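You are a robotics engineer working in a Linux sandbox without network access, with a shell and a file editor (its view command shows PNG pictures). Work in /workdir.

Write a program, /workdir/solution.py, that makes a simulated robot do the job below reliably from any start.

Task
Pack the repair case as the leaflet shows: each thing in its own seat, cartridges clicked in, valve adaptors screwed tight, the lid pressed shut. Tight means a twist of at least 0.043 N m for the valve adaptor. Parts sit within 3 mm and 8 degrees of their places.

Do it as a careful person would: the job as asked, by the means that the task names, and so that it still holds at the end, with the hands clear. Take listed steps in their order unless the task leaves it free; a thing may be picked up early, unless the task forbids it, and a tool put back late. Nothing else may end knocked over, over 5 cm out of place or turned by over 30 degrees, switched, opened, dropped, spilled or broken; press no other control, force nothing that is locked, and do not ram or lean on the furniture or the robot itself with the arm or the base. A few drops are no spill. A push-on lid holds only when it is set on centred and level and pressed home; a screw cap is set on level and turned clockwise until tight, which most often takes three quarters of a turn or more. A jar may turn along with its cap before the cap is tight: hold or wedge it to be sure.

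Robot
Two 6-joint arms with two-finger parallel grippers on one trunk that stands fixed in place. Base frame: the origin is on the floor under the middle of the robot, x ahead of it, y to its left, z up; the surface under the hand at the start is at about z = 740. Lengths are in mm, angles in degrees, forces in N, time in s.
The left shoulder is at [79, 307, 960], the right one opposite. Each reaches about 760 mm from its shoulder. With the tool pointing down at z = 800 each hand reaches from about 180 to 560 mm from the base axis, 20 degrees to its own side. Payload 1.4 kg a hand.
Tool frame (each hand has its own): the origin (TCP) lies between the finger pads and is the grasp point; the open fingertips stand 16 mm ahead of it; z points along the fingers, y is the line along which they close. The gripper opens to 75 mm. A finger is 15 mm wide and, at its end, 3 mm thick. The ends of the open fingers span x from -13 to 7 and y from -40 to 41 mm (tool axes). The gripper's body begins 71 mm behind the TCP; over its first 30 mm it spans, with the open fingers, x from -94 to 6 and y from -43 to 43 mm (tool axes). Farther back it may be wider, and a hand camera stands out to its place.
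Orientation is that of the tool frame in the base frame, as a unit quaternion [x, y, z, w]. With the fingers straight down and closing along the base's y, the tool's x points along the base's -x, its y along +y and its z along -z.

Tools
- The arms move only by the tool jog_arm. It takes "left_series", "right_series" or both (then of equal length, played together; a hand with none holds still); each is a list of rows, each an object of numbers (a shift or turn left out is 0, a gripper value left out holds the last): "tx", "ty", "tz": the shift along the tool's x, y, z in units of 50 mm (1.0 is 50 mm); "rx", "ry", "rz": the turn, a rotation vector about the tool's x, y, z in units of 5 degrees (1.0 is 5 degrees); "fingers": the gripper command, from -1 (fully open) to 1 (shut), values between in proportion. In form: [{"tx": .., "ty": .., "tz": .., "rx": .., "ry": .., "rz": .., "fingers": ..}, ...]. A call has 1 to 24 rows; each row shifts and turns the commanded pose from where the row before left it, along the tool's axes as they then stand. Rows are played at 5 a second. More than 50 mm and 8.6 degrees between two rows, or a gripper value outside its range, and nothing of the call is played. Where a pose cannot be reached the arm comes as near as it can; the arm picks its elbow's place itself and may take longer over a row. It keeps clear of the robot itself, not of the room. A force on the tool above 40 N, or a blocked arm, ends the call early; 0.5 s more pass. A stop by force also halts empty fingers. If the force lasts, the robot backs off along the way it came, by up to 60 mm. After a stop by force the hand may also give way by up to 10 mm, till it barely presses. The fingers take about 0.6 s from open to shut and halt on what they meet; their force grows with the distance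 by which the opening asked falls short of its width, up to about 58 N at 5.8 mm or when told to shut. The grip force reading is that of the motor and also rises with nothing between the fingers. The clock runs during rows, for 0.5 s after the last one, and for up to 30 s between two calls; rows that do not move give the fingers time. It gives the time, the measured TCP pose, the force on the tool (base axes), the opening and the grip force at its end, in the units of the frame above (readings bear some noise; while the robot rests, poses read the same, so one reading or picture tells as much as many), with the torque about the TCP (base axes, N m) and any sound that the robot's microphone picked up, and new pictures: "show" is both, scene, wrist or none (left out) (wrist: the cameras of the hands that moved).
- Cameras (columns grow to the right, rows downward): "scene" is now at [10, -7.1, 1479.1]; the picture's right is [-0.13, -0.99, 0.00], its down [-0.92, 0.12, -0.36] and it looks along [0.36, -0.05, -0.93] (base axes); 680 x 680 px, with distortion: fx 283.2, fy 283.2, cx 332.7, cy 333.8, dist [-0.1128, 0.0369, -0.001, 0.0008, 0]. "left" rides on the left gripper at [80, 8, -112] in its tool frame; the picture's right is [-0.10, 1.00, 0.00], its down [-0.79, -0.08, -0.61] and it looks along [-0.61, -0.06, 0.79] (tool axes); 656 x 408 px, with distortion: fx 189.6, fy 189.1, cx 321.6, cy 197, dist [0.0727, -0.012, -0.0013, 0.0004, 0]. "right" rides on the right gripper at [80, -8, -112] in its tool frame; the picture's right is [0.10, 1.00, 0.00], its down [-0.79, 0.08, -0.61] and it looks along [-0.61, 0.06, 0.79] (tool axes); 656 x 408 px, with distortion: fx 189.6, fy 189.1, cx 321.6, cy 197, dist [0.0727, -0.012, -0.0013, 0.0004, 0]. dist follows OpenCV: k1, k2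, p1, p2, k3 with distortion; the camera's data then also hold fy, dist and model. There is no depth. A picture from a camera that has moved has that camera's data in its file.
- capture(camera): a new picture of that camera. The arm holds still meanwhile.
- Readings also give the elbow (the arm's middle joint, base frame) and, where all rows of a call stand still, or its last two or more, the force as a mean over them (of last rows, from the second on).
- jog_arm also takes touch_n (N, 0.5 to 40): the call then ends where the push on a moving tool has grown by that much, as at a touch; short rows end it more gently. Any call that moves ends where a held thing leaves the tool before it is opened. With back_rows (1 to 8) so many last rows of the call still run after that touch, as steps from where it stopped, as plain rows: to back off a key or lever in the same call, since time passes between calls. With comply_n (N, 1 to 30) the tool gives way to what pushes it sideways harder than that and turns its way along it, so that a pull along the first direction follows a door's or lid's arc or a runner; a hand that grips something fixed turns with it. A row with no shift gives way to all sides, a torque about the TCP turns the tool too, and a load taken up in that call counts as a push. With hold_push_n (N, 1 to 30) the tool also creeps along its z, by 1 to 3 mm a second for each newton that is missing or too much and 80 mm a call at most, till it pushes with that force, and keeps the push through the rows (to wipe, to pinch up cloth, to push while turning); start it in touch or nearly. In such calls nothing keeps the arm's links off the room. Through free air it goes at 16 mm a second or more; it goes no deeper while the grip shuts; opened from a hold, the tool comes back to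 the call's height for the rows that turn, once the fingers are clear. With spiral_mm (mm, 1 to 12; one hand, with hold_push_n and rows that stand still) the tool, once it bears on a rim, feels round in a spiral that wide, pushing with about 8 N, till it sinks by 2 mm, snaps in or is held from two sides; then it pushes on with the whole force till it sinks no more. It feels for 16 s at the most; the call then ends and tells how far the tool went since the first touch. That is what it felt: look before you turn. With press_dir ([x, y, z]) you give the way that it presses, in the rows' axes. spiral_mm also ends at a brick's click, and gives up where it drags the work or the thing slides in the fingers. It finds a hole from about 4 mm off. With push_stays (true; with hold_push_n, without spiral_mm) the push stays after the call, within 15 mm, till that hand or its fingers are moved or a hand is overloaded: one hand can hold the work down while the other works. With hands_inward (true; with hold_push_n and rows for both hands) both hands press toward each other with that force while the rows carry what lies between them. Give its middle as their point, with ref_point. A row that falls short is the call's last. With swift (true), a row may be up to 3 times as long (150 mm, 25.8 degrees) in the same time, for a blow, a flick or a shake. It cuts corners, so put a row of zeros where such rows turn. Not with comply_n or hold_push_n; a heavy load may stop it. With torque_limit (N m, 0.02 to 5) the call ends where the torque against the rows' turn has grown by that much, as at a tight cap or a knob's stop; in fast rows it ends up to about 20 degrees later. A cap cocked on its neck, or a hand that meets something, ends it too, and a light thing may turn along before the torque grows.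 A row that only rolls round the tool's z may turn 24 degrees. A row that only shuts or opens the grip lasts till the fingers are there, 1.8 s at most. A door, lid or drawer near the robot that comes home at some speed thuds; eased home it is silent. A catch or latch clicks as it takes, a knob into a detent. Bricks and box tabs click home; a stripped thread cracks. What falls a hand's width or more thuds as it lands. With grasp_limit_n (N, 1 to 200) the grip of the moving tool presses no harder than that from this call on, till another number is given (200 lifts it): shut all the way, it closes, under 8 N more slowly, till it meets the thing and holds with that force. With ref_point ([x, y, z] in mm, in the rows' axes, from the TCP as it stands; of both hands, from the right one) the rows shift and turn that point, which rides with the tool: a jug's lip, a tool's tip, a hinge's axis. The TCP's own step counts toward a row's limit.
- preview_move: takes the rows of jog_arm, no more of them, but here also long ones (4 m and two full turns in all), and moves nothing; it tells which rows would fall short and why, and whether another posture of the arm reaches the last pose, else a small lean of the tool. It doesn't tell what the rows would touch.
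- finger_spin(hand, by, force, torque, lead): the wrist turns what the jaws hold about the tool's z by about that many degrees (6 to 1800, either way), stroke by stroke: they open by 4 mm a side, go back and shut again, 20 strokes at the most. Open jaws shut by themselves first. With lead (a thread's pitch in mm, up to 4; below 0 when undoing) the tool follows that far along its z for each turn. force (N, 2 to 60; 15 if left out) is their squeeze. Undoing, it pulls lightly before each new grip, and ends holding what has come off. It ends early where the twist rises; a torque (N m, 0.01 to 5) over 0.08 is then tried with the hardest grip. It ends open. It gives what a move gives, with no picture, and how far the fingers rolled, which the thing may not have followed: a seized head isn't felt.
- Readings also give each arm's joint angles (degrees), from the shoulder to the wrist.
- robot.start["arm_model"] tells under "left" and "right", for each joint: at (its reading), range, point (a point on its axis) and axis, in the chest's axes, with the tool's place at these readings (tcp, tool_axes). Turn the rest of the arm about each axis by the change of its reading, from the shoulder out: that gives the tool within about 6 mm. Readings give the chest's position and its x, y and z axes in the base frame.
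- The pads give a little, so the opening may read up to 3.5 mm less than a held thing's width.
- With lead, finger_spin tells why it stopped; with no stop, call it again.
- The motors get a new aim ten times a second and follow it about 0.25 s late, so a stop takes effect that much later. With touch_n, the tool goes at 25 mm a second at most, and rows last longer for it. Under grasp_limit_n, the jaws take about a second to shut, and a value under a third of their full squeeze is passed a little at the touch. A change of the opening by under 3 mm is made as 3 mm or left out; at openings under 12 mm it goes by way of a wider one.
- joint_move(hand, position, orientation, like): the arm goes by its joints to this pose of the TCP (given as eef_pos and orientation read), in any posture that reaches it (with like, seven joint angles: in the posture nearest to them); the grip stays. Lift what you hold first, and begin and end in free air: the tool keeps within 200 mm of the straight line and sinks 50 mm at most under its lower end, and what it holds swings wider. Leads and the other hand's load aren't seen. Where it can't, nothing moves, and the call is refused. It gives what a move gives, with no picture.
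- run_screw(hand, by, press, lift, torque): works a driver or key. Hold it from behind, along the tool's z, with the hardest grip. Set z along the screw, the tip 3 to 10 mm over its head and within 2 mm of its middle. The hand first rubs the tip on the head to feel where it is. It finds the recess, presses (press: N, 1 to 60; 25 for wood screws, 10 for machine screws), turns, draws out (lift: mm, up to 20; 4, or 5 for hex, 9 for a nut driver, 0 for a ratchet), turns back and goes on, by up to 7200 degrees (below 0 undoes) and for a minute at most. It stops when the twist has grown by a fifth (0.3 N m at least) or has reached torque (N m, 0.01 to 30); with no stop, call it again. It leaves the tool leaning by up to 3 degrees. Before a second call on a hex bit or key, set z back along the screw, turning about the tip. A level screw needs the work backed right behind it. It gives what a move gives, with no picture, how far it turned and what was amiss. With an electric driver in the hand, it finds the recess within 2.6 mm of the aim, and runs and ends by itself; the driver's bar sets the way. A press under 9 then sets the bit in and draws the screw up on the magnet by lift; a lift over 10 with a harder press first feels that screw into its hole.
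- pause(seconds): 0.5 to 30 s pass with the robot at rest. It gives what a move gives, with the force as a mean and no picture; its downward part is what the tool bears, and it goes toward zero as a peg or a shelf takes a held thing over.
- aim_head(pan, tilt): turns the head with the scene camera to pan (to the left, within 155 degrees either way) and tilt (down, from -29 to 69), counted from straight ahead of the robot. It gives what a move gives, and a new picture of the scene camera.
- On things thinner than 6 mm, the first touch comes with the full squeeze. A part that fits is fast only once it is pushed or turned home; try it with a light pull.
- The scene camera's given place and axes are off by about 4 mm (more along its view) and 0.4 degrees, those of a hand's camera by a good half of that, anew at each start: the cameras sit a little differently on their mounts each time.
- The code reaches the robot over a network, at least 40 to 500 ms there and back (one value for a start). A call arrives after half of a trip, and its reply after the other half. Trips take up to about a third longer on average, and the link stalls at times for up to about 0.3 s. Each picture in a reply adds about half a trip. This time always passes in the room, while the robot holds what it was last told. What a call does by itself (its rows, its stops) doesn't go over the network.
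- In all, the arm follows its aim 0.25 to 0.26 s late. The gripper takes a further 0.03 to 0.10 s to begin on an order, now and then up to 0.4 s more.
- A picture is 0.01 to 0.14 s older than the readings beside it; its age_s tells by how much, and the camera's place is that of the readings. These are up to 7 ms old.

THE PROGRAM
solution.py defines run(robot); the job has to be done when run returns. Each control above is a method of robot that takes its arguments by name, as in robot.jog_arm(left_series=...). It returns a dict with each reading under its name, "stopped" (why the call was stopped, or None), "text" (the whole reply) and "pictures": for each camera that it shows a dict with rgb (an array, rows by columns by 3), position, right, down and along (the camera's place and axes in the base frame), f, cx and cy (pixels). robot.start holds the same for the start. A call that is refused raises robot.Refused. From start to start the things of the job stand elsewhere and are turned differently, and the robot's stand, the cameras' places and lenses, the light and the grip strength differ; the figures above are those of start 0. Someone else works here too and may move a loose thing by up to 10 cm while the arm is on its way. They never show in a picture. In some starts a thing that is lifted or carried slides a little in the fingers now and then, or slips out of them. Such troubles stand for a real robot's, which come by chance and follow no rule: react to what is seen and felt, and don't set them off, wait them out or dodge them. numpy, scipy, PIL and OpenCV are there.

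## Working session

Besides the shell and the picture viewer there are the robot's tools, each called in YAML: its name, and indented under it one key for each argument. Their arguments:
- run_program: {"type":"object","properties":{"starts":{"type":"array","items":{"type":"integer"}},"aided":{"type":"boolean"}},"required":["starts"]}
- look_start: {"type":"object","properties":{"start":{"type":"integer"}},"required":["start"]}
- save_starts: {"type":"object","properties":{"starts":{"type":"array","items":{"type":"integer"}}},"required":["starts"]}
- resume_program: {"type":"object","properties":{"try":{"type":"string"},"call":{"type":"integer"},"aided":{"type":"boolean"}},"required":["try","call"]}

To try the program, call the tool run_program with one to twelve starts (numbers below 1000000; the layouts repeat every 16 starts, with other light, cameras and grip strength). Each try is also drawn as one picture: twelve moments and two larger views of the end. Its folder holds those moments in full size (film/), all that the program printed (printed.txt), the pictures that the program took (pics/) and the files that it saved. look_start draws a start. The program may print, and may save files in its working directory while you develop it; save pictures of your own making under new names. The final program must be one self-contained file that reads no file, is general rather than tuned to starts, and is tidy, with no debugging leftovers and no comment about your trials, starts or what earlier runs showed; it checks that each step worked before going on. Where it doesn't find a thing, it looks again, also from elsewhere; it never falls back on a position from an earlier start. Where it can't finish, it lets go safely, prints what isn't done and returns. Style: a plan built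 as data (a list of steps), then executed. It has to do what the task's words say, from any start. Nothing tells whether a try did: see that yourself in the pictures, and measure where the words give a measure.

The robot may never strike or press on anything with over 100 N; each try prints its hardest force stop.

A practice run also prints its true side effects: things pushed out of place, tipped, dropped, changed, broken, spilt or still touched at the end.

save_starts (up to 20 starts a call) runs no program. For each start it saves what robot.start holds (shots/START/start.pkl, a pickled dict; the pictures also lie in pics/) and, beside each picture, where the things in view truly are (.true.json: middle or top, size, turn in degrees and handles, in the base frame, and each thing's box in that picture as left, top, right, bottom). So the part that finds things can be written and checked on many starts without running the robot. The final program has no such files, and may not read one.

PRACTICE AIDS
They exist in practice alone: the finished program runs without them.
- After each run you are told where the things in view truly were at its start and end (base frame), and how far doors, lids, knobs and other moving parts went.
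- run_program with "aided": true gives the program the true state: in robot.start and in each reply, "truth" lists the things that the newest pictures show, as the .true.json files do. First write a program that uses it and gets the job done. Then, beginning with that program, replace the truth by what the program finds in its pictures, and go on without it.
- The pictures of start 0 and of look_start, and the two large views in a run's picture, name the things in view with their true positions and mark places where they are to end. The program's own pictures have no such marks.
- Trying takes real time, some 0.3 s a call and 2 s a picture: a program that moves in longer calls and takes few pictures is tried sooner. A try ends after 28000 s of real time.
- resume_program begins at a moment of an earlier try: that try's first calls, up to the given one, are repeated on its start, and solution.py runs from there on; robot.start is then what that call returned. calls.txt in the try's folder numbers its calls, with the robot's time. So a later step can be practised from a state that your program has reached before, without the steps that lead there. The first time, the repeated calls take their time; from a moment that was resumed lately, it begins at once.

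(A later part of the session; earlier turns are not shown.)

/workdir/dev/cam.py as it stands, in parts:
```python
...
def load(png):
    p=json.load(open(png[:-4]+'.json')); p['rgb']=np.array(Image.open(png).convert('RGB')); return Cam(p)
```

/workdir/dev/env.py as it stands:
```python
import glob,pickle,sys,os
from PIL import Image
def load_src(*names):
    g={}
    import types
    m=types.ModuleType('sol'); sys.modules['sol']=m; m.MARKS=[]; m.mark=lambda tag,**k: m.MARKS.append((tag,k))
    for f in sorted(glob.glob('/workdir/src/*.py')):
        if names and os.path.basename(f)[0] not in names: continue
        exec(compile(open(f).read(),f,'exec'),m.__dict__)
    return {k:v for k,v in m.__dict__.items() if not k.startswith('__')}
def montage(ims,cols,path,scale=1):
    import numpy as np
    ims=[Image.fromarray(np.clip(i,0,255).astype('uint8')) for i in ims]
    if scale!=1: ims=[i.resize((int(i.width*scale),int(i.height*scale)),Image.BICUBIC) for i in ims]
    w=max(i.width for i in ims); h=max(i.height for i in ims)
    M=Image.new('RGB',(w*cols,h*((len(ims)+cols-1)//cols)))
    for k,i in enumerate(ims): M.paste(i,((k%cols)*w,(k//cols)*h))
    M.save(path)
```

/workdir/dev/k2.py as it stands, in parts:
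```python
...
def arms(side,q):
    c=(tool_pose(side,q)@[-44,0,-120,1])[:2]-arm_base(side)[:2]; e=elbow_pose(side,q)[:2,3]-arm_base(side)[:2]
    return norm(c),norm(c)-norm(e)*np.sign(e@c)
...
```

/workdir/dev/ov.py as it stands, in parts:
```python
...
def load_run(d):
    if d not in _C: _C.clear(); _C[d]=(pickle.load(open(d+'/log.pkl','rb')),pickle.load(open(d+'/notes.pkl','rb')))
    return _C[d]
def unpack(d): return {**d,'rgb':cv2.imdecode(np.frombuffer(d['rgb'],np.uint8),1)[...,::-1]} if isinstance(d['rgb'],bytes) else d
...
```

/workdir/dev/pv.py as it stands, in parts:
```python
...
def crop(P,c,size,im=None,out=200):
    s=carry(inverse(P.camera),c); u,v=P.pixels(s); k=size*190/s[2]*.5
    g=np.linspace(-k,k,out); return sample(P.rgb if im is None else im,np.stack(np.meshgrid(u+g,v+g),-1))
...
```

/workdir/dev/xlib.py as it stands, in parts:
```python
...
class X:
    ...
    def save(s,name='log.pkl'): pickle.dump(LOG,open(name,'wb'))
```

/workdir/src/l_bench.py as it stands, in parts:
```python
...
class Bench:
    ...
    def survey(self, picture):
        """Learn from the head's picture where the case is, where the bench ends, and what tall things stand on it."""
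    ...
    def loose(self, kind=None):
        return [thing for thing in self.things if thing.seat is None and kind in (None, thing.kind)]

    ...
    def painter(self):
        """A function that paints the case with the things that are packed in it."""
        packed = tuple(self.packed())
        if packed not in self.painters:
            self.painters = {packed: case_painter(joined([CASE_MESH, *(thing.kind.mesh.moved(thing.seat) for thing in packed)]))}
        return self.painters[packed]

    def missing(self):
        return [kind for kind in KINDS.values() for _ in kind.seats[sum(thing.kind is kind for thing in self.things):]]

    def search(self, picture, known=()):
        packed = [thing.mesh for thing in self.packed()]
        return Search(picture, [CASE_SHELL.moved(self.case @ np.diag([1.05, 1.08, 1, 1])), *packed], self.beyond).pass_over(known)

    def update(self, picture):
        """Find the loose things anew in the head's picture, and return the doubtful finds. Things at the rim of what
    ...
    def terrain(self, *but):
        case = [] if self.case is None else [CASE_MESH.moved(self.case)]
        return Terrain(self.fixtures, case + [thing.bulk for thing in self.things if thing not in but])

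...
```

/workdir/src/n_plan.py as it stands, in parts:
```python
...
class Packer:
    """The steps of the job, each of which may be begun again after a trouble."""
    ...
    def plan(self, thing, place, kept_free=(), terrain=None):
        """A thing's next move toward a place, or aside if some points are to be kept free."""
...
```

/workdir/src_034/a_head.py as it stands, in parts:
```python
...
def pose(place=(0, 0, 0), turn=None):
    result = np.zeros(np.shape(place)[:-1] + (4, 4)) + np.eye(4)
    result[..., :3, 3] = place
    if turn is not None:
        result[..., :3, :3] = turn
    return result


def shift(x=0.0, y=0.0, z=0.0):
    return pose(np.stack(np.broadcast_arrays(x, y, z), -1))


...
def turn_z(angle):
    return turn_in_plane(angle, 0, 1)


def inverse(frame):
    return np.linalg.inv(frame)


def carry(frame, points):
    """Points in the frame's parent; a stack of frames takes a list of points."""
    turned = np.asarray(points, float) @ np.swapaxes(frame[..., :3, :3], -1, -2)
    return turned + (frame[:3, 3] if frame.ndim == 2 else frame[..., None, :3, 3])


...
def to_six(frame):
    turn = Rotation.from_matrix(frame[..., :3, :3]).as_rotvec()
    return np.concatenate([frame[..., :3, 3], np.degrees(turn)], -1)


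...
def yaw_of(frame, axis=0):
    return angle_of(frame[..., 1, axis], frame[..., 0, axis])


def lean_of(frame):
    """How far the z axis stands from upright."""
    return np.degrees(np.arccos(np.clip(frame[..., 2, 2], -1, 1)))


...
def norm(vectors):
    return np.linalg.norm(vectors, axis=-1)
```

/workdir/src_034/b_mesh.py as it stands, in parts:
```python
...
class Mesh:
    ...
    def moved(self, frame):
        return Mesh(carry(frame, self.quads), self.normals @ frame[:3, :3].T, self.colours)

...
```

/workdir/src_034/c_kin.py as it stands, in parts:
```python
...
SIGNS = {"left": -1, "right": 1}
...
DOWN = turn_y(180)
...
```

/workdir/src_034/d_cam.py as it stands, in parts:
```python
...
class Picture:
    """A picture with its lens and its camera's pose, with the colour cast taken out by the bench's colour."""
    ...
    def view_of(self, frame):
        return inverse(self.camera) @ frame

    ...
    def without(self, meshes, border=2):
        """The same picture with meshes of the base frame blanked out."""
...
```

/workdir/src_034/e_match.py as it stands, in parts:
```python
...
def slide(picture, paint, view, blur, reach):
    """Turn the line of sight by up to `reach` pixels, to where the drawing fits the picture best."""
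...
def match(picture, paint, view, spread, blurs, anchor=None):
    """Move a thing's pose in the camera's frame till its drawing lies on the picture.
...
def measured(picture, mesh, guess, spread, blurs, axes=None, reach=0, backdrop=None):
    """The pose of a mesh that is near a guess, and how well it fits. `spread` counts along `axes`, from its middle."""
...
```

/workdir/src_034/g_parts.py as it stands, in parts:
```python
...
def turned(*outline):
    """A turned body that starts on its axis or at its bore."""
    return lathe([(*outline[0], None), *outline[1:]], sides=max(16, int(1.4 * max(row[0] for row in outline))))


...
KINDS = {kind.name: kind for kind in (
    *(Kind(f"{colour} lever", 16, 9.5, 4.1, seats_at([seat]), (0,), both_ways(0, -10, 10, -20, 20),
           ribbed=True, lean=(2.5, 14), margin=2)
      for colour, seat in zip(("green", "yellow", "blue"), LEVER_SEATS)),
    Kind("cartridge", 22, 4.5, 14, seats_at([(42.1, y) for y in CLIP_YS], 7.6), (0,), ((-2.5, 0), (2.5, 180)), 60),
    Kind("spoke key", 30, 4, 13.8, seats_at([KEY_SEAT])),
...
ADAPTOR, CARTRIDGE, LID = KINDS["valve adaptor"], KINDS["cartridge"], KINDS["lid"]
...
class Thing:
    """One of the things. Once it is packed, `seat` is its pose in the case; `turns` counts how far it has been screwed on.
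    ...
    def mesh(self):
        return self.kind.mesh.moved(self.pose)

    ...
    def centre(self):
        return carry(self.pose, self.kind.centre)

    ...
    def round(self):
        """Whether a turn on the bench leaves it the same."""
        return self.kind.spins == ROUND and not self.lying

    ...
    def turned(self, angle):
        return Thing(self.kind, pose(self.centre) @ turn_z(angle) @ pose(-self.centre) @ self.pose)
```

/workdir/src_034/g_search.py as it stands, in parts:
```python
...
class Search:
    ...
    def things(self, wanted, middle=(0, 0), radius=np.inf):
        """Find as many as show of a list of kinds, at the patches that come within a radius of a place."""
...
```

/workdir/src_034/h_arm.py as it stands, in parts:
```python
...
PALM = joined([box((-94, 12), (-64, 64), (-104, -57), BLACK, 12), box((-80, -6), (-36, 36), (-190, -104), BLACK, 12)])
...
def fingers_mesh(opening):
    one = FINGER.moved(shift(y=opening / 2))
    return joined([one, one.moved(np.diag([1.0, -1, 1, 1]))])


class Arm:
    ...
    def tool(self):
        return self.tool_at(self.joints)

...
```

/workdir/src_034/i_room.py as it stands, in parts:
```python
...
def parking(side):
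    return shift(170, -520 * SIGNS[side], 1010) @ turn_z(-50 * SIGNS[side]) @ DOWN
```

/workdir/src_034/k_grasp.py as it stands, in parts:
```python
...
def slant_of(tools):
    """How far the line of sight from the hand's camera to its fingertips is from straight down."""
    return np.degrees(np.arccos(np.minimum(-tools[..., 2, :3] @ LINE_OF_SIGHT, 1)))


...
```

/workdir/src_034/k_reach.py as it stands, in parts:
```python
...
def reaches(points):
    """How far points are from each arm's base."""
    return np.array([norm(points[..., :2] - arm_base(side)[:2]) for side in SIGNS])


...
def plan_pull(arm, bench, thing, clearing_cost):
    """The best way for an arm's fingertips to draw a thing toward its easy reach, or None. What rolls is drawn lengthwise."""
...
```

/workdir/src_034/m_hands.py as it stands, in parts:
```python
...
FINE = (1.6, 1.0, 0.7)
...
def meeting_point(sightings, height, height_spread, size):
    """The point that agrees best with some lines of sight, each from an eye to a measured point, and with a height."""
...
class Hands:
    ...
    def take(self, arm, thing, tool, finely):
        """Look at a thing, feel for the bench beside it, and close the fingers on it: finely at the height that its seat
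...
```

```bash
cd /workdir/dev; cat ../runs/034_start47/pics/1188_scene.json | cut -c1-600; echo; sed -n '1030,1045p;1100,1150p' ../runs/034_start47/calls.txt | tr '\n' ';'; ls ../runs/034_start47/pics/*.png | xargs -n1 basename | sort -n | awk -F_ '$1>1095' | tr '\n' ' '; python3 - <<'E'
from PIL import Image
ims=[Image.open(f'../runs/034_start47/pics/{n}_scene.png').crop((150,150,680,480)) for n in ('009','1112','1188','1212')]
W=Image.new('RGB',(1060,660))
for k,i in enumerate(ims): W.paste(i,(530*(k%2),330*(k//2)))
W.resize((1590,990),Image.LANCZOS).save('../v/a.png')
E
```

```text
{"position": [21.3, -0.0, 1488.6], "right": [0.0003, -1.0, 0.0], "down": [-0.8656, -0.0003, -0.5007], "along": [0.5007, 0.0002, -0.8656], "f": 301.8, "cx": 332.7, "cy": 333.8, "fy": 301.8, "dist": [-0.1128, 0.0369, -0.001, 0.0008, 0], "model": "radial", "age_s": 0.022}

1030 2932.5 s jog_arm;1031 2933.8 s jog_arm;1032 2935.2 s jog_arm;1033 2936.5 s jog_arm;1034 2940.0 s jog_arm;1035 2941.1 s jog_arm;1036 2943.6 s jog_arm;1037 2948.6 s jog_arm;1038 2949.7 s jog_arm;1039 2956.0 s jog_arm;1040 2960.5 s jog_arm;1041 2966.0 s jog_arm;1042 2967.5 s aim_head;1043 2971.5 s jog_arm;1044 2977.2 s jog_arm;1045 2979.2 s jog_arm;1100 3089.5 s jog_arm;1101 3090.9 s jog_arm;1102 3092.2 s jog_arm;1103 3095.7 s jog_arm;1104 3096.8 s jog_arm;1105 3099.2 s jog_arm;1106 3104.1 s jog_arm;1107 3105.2 s jog_arm;1108 3107.4 s jog_arm;1109 3113.2 s jog_arm;1110 3117.1 s jog_arm;1111 3122.8 s jog_arm;1112 3124.4 s jog_arm;1113 3125.5 s jog_arm;1114 3128.7 s jog_arm;1115 3133.1 s jog_arm;1116 3138.2 s jog_arm;1117 3139.6 s aim_head;1118 3143.4 s jog_arm;1119 3149.3 s jog_arm;1120 3150.8 s jog_arm;1121 3151.9 s jog_arm;1122 3155.3 s jog_arm;1123 3159.8 s jog_arm;1124 3164.8 s jog_arm;1125 3166.3 s aim_head;1126 3169.6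 s jog_arm;1127 3175.3 s jog_arm;1128 3176.8 s jog_arm;1129 3177.9 s jog_arm;1130 3181.4 s jog_arm;1131 3185.8 s jog_arm;1132 3190.8 s jog_arm;1133 3192.2 s aim_head;1134 3195.1 s jog_arm;1135 3200.9 s jog_arm;1136 3202.5 s jog_arm;1137 3203.7 s jog_arm;1138 3207.4 s jog_arm;1139 3212.0 s jog_arm;1140 3217.0 s jog_arm;1141 3218.4 s aim_head;1142 3221.7 s jog_arm;1143 3227.5 s jog_arm;1144 3229.0 s jog_arm;1145 3230.2 s jog_arm;1146 3235.0 s jog_arm;1147 3236.1 s jog_arm;1148 3240.6 s jog_arm;1149 3243.5 s jog_arm;1150 3245.1 s jog_arm;1096_right.png 1104_right.png 1108_right.png 1112_scene.png 1116_left.png 1120_left.png 1129_left.png 1131_left.png 1137_left.png 1142_left.png 1145_left.png 1148_left.png 1152_left.png 1161_left.png 1164_left.png 1168_left.png 1174_left.png 1177_left.png 1184_right.png 1188_scene.png 1192_right.png 1196_scene.png 1200_right.png 1204_scene.png 1208_right.png 1212_scene.png 1216_right.png 1218_right.png 1222_right.png 1243_right.png 1245_right.png 1249_right.png 1258_right.png 1260_right.png 1268_right.png 1281_scene.png 
```

View /workdir/v/a.png

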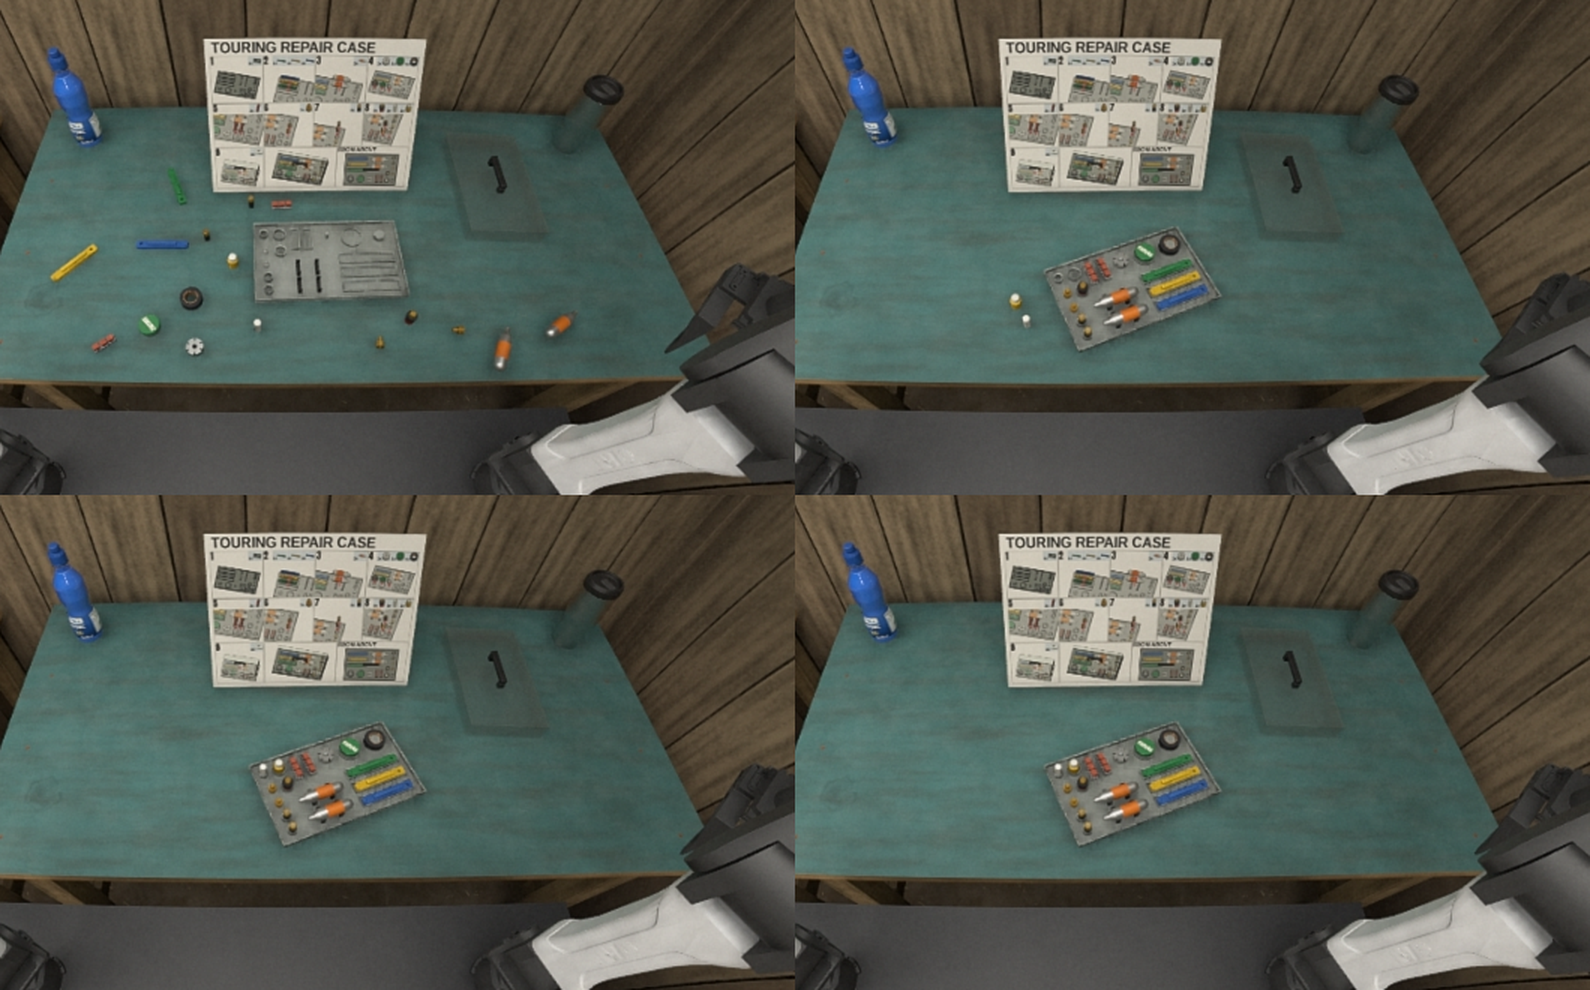

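```bash
cd /workdir/dev; cat > fr.py <<'E'
from ov import *
import json
from PIL import Image
def pic(d,n):
    j=json.load(open(f'{d}/pics/{n}.json')); j['rgb']=np.array(Image.open(f'{d}/pics/{n}.png').convert('RGB')); return Picture(j)
def head(d,n): return pic(d,n+'_scene').without([m.moved(parking(a)) for a in SIGNS for m in (PALM,fingers_mesh(75))],7)
class R: start=pickle.load(open('../shots/0/start.pkl','rb'))
def mapimg(B):
    im=np.dstack([B.fixtures,B.firm*90,B.terrain().tight]).astype('u1')
    return im.transpose(1,0,2)[::-1,::-1]
E
python3 - <<'E'
from fr import *
np.set_printoptions(precision=1,suppress=True,linewidth=200)
d='../runs/034_start47'
P=Packer(R); B=P.bench; p=head(d,'009'); B.survey(p); dt=B.update(p)
print([(t.kind.name,t.centre[:2].round().tolist()) for t in B.things]); print([k.name for k in B.missing()],[(f.thing.kind.name,f.likeness,f.thing.centre) for f in dt])
Image.fromarray(mapimg(B)).resize((1400,840)).save('../v/a.png')
lid=B.loose(LID)[0]; print(lid.pose[:3,3],yaw_of(lid.pose),reaches(lid.centre))
B.things=[lid]; B.case=shift(428,-128,740)@turn_z(112)
p0=lid.pose
for dx in (0,10,20,30,45):
  for dy in (0,-15):
    lid.pose=shift(dx,dy)@p0; m=P.plan(lid,B.case@LID.seats[0]); pl=plan_pull(P.arms[1],B,lid,4.5)
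    print(dx,dy,m and (round(m.cost,1),lean_of(m.take@DOWN),m.leave is None),pl and (pl.cost,pl.way,lean_of(pl.tool@DOWN)))
E
```

```text
[('yellow lever', [481.0, 396.0]), ('brake pad', [314.0, 303.0]), ('green lever', [679.0, 214.0]), ('inflator head', [361.0, -246.0]), ('blue lever', [526.0, 224.0]), ('brake pad', [623.0, -13.0]), ('lid', [678.0, -474.0]), ('glue pot', [481.0, 80.0]), ('rim tape', [401.0, 154.0]), ('valve adaptor', [315.0, -185.0]), ('cartridge', [339.0, -519.0]), ('cartridge', [300.0, -404.0]), ('valve adaptor', [337.0, -330.0]), ('lamp cell', [625.0, 49.0]), ('spoke key', [308.0, 138.0]), ('lamp cell', [541.0, 136.0]), ('chalk', [347.0, 31.0]), ('patch tin', [346.0, 223.0])]
[] []
[ 678.  -474.3  740. ] -3.0000000000000004 [990.7 642.1]
0 0 (np.float64(19.6), np.float64(45.000000000000014), False) (np.float64(43.391796840266686), array([-33.5,  37.2,   0. ]), np.float64(52.000000000000014))
0 -15 (np.float64(19.7), np.float64(45.000000000000014), False) (np.float64(36.718221133876085), array([-22.7,  44.6,   0. ]), np.float64(52.000000000000014))
10 0 (np.float64(20.2), np.float64(45.000000000000014), False) None
10 -15 (np.float64(21.1), np.float64(45.000000000000014), False) None
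20 0 (np.float64(22.4), np.float64(45.000000000000014), False) None
20 -15 (np.float64(23.0), np.float64(52.500000000000014), False) None
30 0 (np.float64(23.1), np.float64(52.500000000000014), False) None
30 -15 (np.float64(23.4), np.float64(52.500000000000014), False) None
45 0 (np.float64(25.2), np.float64(52.500000000000014), False) None
45 -15 (np.float64(26.9), np.float64(52.500000000000014), False) None
```

View /workdir/v/a.png

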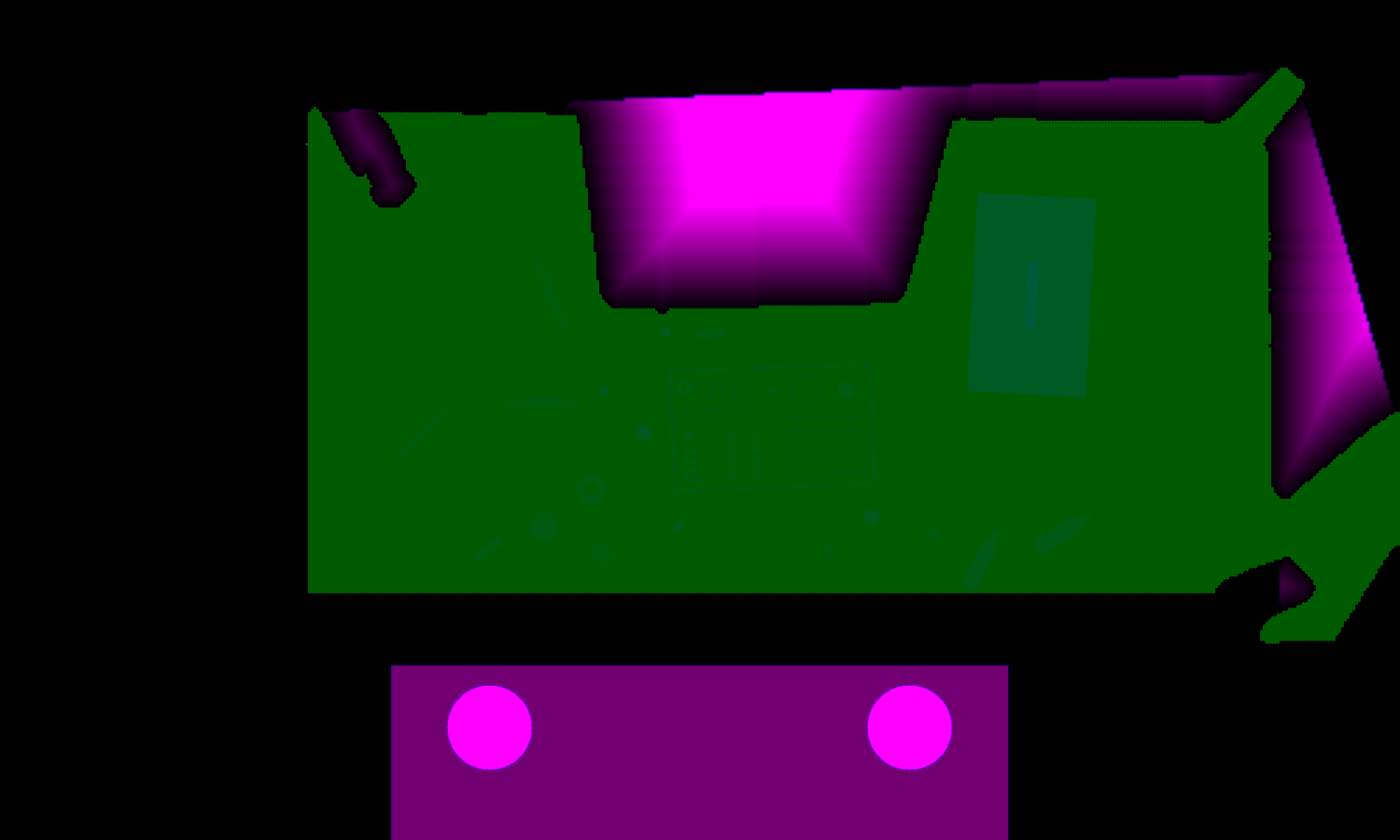

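```bash
cd /workdir/dev; python3 - <<'E'
from fr import *
np.set_printoptions(precision=1,suppress=True,linewidth=200)
d='../runs/034_start47'
N=['1184_right','1200_right','1216_right','1218_right','1104_right','1108_right']
W=Image.new('RGB',(1312,1224))
for k,n in enumerate(N):
    W.paste(Image.open(f'{d}/pics/{n}.png'),(656*(k%2),408*(k//2)))
    p=pic(d,n); print(n,p.camera[:3,3],p.camera[:3,2])
W.save('../v/a.png')
E
```

```text
1184_right [ 531.5 -483.6  854.5] [ 1.  -0.  -0.1]
1200_right [ 529.1 -484.6  854.2] [ 1.  -0.  -0.1]
1216_right [ 530.6 -483.1  852.3] [ 1.  -0.  -0.1]
1218_right [ 580.4 -504.5  841.3] [1.  0.1 0. ]
1104_right [357.7  29.  884.5] [ 0.4 -0.5 -0.8]
1108_right [356.7  28.4 923.7] [ 0.4 -0.5 -0.8]
```

View /workdir/v/a.png

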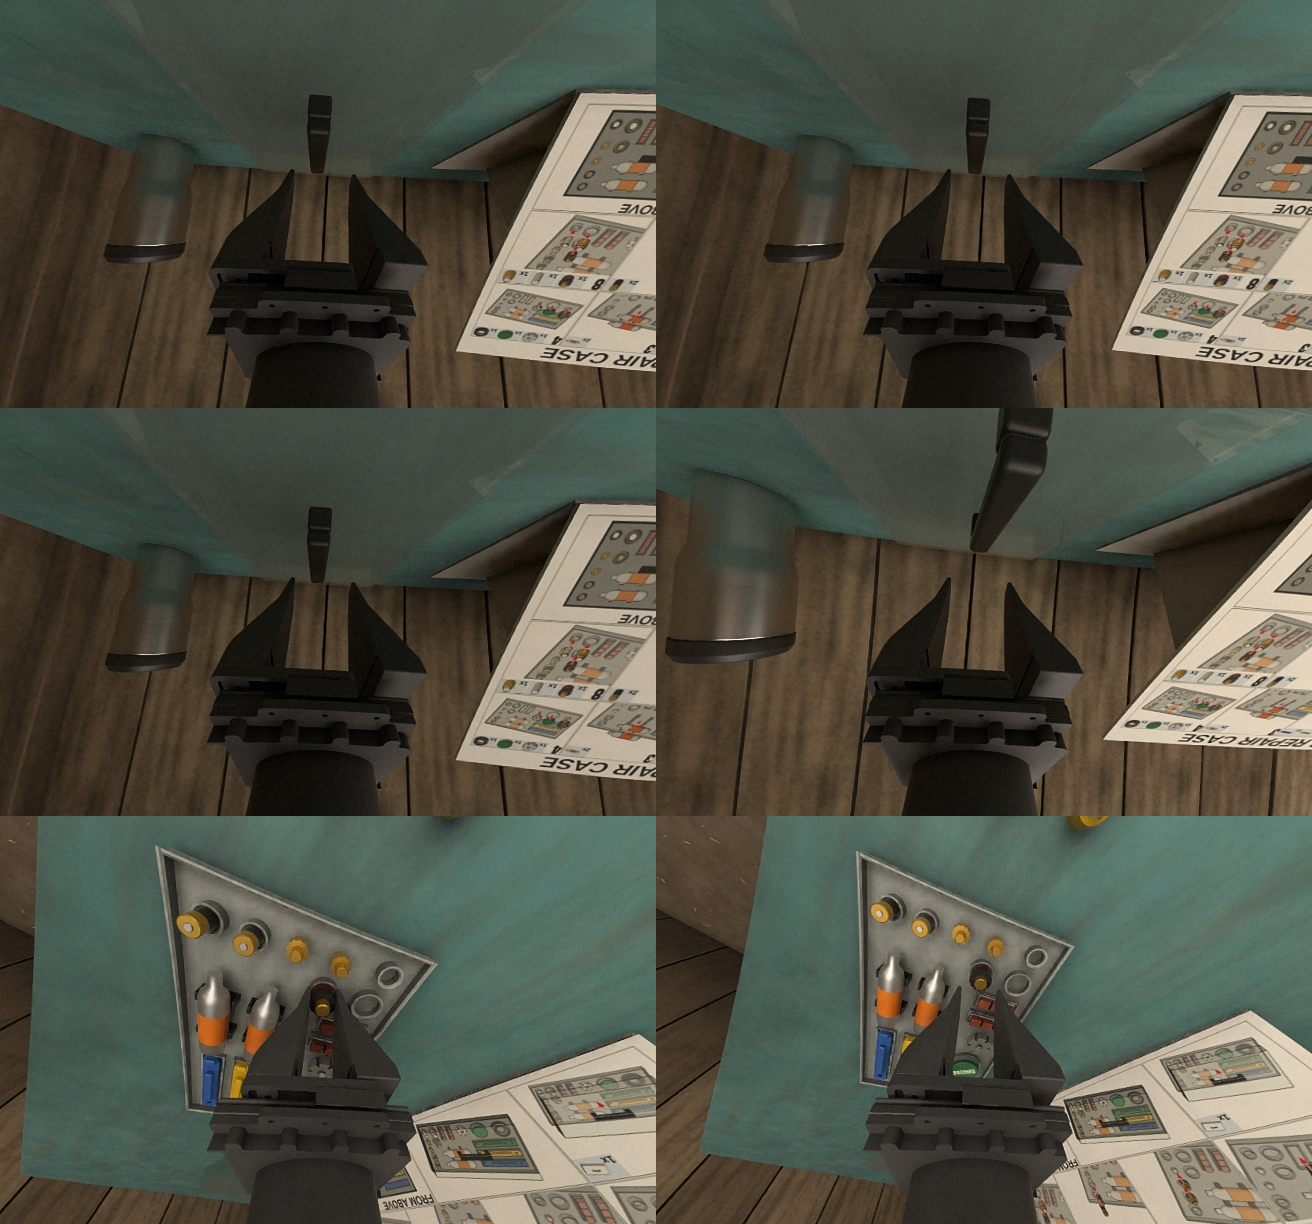

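```bash
cd /workdir/dev; python3 - <<'E'
from fr import *
np.set_printoptions(precision=1,suppress=True,linewidth=200)
d='../runs/034_start47'
P=Packer(R); B=P.bench; p=head(d,'009'); B.survey(p); dt=B.update(p)
lid=B.loose(LID)[0]; B.things=[lid]; B.case=shift(428,-128,740)@turn_z(112)
for n in ('1112','1188','1196','1212'):
    B.things=[]; B.update(head(d,n)); l=B.loose(LID); print(n,[(t.pose[:2,3],yaw_of(t.pose)) for t in l])
p0=lid.pose; B.things=[lid]
mount=P.arms[1].mount
for n in ('1184_right','1200_right','1216_right'):
    q=pic(d,n); tool=q.camera@inverse(mount)
    q=q.without([PALM.moved(tool),fingers_mesh(44).moved(tool)],1)
    print(n,'tool',tool[:3,3],lean_of(tool@DOWN),yaw_of(tool,1))
    finds=B.search(q).things([LID],lid.centre,90)
    print('  finds',[(f.thing.pose[:3,3],round(yaw_of(f.thing.pose)),round(f.likeness,2)) for f in finds])
    for g in [lid]+[f.thing for f in finds]:
        f,s=measured(q,LID.mesh,g.pose,[15,15,8,.05,.05,12],(2.5,*FINE),reach=40 if g is lid else 8)
        sg=q.camera[:3,3],carry(f,LID.centre); c=meeting_point([sg],740+LID.centre[2],2.5,LID.span)
        print('  fit',f[:3,3],'%.1f'%yaw_of(f),'%.2f'%s,'meet',c)
E
grep -n "lid" truths.txt | head -20 | cut -c1-200
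```

```text
1112 [(array([ 680.2, -474.7]), np.float64(-3.0000000000000004))]
1188 [(array([ 678.1, -474.2]), np.float64(-3.0000000000000004))]
1196 [(array([ 678.1, -474.2]), np.float64(-3.0000000000000004))]
1212 [(array([ 678.1, -474.2]), np.float64(-3.0000000000000004))]
1184_right tool [ 666.8 -483.9  829.4] 43.95577898922302 86.00286657870375
  finds [(array([ 735.6, -492.6,  740. ]), 0, np.float32(0.93))]
  fit [ 684.1 -491.4  740.8] -2.1 0.81 meet [ 684.3 -491.4  786.9]
  fit [ 727.8 -489.1  748.2] 3.3 0.57 meet [ 729.7 -489.1  793.7]
1200_right tool [ 664.4 -485.   829.3] 44.02577645604887 85.97576379490378
  finds [(array([ 736.2, -491.5,  740. ]), 0, np.float32(0.93))]
  fit [ 696.9 -499.1  752. ] -12.4 0.36 meet [ 699.8 -499.4  797. ]
  fit [ 721.2 -488.7  749.7] 2.7 0.57 meet [ 723.5 -488.7  795. ]
1216_right tool [ 665.9 -483.6  827.6] 44.09434620255087 85.91424957800007
  finds [(array([ 723.2, -492.1,  740. ]), 0, np.float32(0.89))]
  fit [ 687.8 -499.3  752.4] -12.9 0.45 meet [ 690.9 -499.6  797.3]
  fit [ 708.5 -491.8  740.1] -1.7 0.50 meet [ 708.6 -491.8  786.3]grep: truths.txt: No such file or directory
```

```bash
cd /workdir/dev; cat > fs.py <<'E'
# first sightings with a slanting camera: collect
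from ov import *
import glob
np.set_printoptions(precision=0,suppress=True,linewidth=220)
OUT=[]
for d in sorted(sum((glob.glob('../runs/'+p+'*') for p in ('027','028','029','030','031','032','033')),[])):
    try: log,notes=load_run(d)
    except Exception: continue
    for k,(t,i,m) in enumerate(notes):
        if t=='thing' and 'scores' in m:
            prev=[n[0] for n in notes[:k] if n[0] not in('find',)][-1]
            if prev not in('plan',): continue
            sl=slant_of(m['tool']); nxt=[n[0] for n in notes[k+1:k+4] if n[0]!='find'][0]
            side=m['side']; r=log[i][2]
            w=m['kind'].split()[-1]
            tr=[x for x in r.get('truth',[]) if w in x['name']]
            OUT.append(dict(d=d,i=i,m=m,sl=sl,nxt=nxt,pic=r['pictures'][side],op=r[side+'_width'],tr=tr))
pickle.dump(OUT,open('/tmp/fs.pkl','wb'))
for lo,hi in((0,45),(45,60),(60,70),(70,100)):
    S=[o for o in OUT if lo<=o['sl']<hi]; print(lo,hi,len(S),sum(o['nxt']!='touch' for o in S))
for o in OUT:
    if o['sl']>60 and (o['nxt']!='touch' or o['m']['kind']=='lid' or o['m']['score']<.6):
        m=o['m']; print(o['d'][-11:],o['i'],m['kind'],'%.0f'%o['sl'],o['nxt'],m['scores'],to_six(inverse(m['guess'])@m['found'])[[0,1,2,5]])
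E
python3 fs.py
```

```text
0 45 733 26
45 60 36 0
60 70 24 2
70 100 65 4
027_start17 109 spoke key 79 trouble [0.45] [-1.  7. -1. -0.]
027_start17 147 spoke key 79 touch [0.59, 0.59] [-1.  7. -1.  0.]
027_start17 188 spoke key 79 touch [0.47] [-0.  7. -1. -0.]
027_start17 327 green lever 64 plan [0.53, 0.61] [-11.  -1.  -9. 180.]
027_start17 329 green lever 64 plan [0.52, 0.54] [  -6.    0.    1. -180.]
027_start20 1335 lid 64 touch [0.85, 0.85] [-9.  1. -1. -0.]
028_start42 954 lamp cell 79 plan [0.47, 0.6, 0.63, 0.63] [13.  5. 15.  0.]
029_start28 1052 lid 71 touch [0.81, 0.69] [-6. -1. -3. -2.]
029_start39 933 chalk 77 plan [0.87, 0.87, 0.87, 0.87] [ 1. -3. 24. -0.]
029_start39 938 chalk 78 plan [0.85, 0.85, 0.86, 0.85] [ 2.  1. 23. -0.]
030_start30 1296 lid 86 touch [0.87, 0.49] [-1.  7.  2. -1.]
030_start31 1221 lid 79 touch [0.82, 0.64] [2. 0. 0. 2.]
030_start33 331 spoke key 79 touch [0.48, 0.49] [ 0.  1. -0. -0.]
031_start36 1252 lid 79 touch [0.86, 0.79] [-8.  1. -1. -0.]
032_start37 1016 lid 64 touch [0.83, 0.79] [-3.  4. -1. -1.]
032_start41 1072 lid 64 touch [0.84, 0.7] [ 2.  4. -2. -1.]
033_start44 977 chalk 71 touch [0.58, 0.58] [ 4. -0. -4. -0.]
033_start44 1050 lid 71 touch [0.8, 0.76] [-5.  1. -0. -2.]
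```

```bash
cd /workdir/dev; cat > fs2.py <<'E'
from ov import *
np.set_printoptions(precision=0,suppress=True,linewidth=220)
OUT=pickle.load(open('/tmp/fs.pkl','rb')); rng=np.random.default_rng(0)
def meas(picture, mesh, guess, spread, blurs, reach, keep):
    corners = mesh.corners()
    middle = pose(carry(guess, (corners.min(0) + corners.max(0)) / 2))
    paint = painter(mesh.moved(inverse(middle) @ guess))
    anchor = picture.view_of(middle)
    start = slide(picture, paint, anchor, blurs[0], reach)
    if keep: start=pose(start[:3,3],anchor[:3,:3])
    if keep==2:
        s2=slide(picture, paint, start, blurs[0], 12); start=pose(s2[:3,3],anchor[:3,:3])
    found = match(picture, paint, start, spread, blurs, anchor)
    return picture.camera @ found.view @ inverse(middle) @ guess, found.score
S=[o for o in OUT if o['nxt']=='touch' and (o['sl']>60 or o['m']['kind']=='lid')]+[o for o in OUT if o['nxt']=='touch' and o['sl']<60][::12]
res={}
for o in S[int(sys.argv[1])::2]:
    m=o['m']; P=Picture(unpack(o['pic'])); P.camera=m['camera']; P=P.without([PALM.moved(m['tool']),fingers_mesh(o['op']).moved(m['tool'])],1)
    kind=KINDS[m['kind']]; t=Thing(kind,m['found'])
    for a in (0,90,180,270,45,225):
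        g=pose(turn_z(yaw_of(m['tool'])+a)[:3,0]*16+[0,0,rng.normal()*3])@t.turned(0 if t.round else rng.normal()*3).pose
        for keep in (0,1,2):
            f,s=meas(P,kind.mesh,g,[15,15,8,.05,.05,.01 if t.round else 12],(2.5,*FINE),40,keep)
            e=to_six(inverse(m['found'])@f); c=carry(f,kind.centre)-t.centre
            key=('lid' if kind is LID else 'long' if kind.size[0]>35 and not t.round else 'small',o['sl']>60)
            res.setdefault(key,[[],[],[]])[keep].append(s>m['score']-0.1 and norm(c)<12 and norm(e[3:])<5)
for k,v in sorted(res.items()): print(k,len(v[0]),np.sum(v,1))
E
time (python3 fs2.py 0 > /tmp/d0.txt & python3 fs2.py 1 > /tmp/d1.txt; wait); cat /tmp/d0.txt /tmp/d1.txt
```

```text
('lid', np.False_) 120 [66 63 69]
('lid', np.True_) 18 [11 10 13]
('long', np.False_) 102 [86 86 88]
('long', np.True_) 90 [80 76 80]
('small', np.False_) 78 [66 66 66]
('small', np.True_) 138 [119 119 120]
('lid', np.False_) 108 [50 47 54]
('lid', np.True_) 30 [15 10 18]
('long', np.False_) 54 [47 47 47]
('long', np.True_) 96 [88 83 88]
('small', np.False_) 126 [111 111 111]
('small', np.True_) 126 [116 116 116]
real	2m13.746s
user	4m13.024s
sys	0m11.498s
```

```bash
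cd /workdir && ls && ls runs | tail -20 && diff -rq src src_034; wc -l solution.py
```

```text
build.sh
dev
pics
runs
shots
solution.py
src
src_019
src_024
src_028
src_029
src_032
src_034
start0
truths.txt
v
030_start30
030_start31
030_start33
030_start58
031_start32
031_start34
031_start35
031_start36
032_start37
032_start38
032_start40
032_start41
033_start40
033_start43
033_start44
033_start45
034_start46
034_start47
034_start48
034_start49
2640 solution.py
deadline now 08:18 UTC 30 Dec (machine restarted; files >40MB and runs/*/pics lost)
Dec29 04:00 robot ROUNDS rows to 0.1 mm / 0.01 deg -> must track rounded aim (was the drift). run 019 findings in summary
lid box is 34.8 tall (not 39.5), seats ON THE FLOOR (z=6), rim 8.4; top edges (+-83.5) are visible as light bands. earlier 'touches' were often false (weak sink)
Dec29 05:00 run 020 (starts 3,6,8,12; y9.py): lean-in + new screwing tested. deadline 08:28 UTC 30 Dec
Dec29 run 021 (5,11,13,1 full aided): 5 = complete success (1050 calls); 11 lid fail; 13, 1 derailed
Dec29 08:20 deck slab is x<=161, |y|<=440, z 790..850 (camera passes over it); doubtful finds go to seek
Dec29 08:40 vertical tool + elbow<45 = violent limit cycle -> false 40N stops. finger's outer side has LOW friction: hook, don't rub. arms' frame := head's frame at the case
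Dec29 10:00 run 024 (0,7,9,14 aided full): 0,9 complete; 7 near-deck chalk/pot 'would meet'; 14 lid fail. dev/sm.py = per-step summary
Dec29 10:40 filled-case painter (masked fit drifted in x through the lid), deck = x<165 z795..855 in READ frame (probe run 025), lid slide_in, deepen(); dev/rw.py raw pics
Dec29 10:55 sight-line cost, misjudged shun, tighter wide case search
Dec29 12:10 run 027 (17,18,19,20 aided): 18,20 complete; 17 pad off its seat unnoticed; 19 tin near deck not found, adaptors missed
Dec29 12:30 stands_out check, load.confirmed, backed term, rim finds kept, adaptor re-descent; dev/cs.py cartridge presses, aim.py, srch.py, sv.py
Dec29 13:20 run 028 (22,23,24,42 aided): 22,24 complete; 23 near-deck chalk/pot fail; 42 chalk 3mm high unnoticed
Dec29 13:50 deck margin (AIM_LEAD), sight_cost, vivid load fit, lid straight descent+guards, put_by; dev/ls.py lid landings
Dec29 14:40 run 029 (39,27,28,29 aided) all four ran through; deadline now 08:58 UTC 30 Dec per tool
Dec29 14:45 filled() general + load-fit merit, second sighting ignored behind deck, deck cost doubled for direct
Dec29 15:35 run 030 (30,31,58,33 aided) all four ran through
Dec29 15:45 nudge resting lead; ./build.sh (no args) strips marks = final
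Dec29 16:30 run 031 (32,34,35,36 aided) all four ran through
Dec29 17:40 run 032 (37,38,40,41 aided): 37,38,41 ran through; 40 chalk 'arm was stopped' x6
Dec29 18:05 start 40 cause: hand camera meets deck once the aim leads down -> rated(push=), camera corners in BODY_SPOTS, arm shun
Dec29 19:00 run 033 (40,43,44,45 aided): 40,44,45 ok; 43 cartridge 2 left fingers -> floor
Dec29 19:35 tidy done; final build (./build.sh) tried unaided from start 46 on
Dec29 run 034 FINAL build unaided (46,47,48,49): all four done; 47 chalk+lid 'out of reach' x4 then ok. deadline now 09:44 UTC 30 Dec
```

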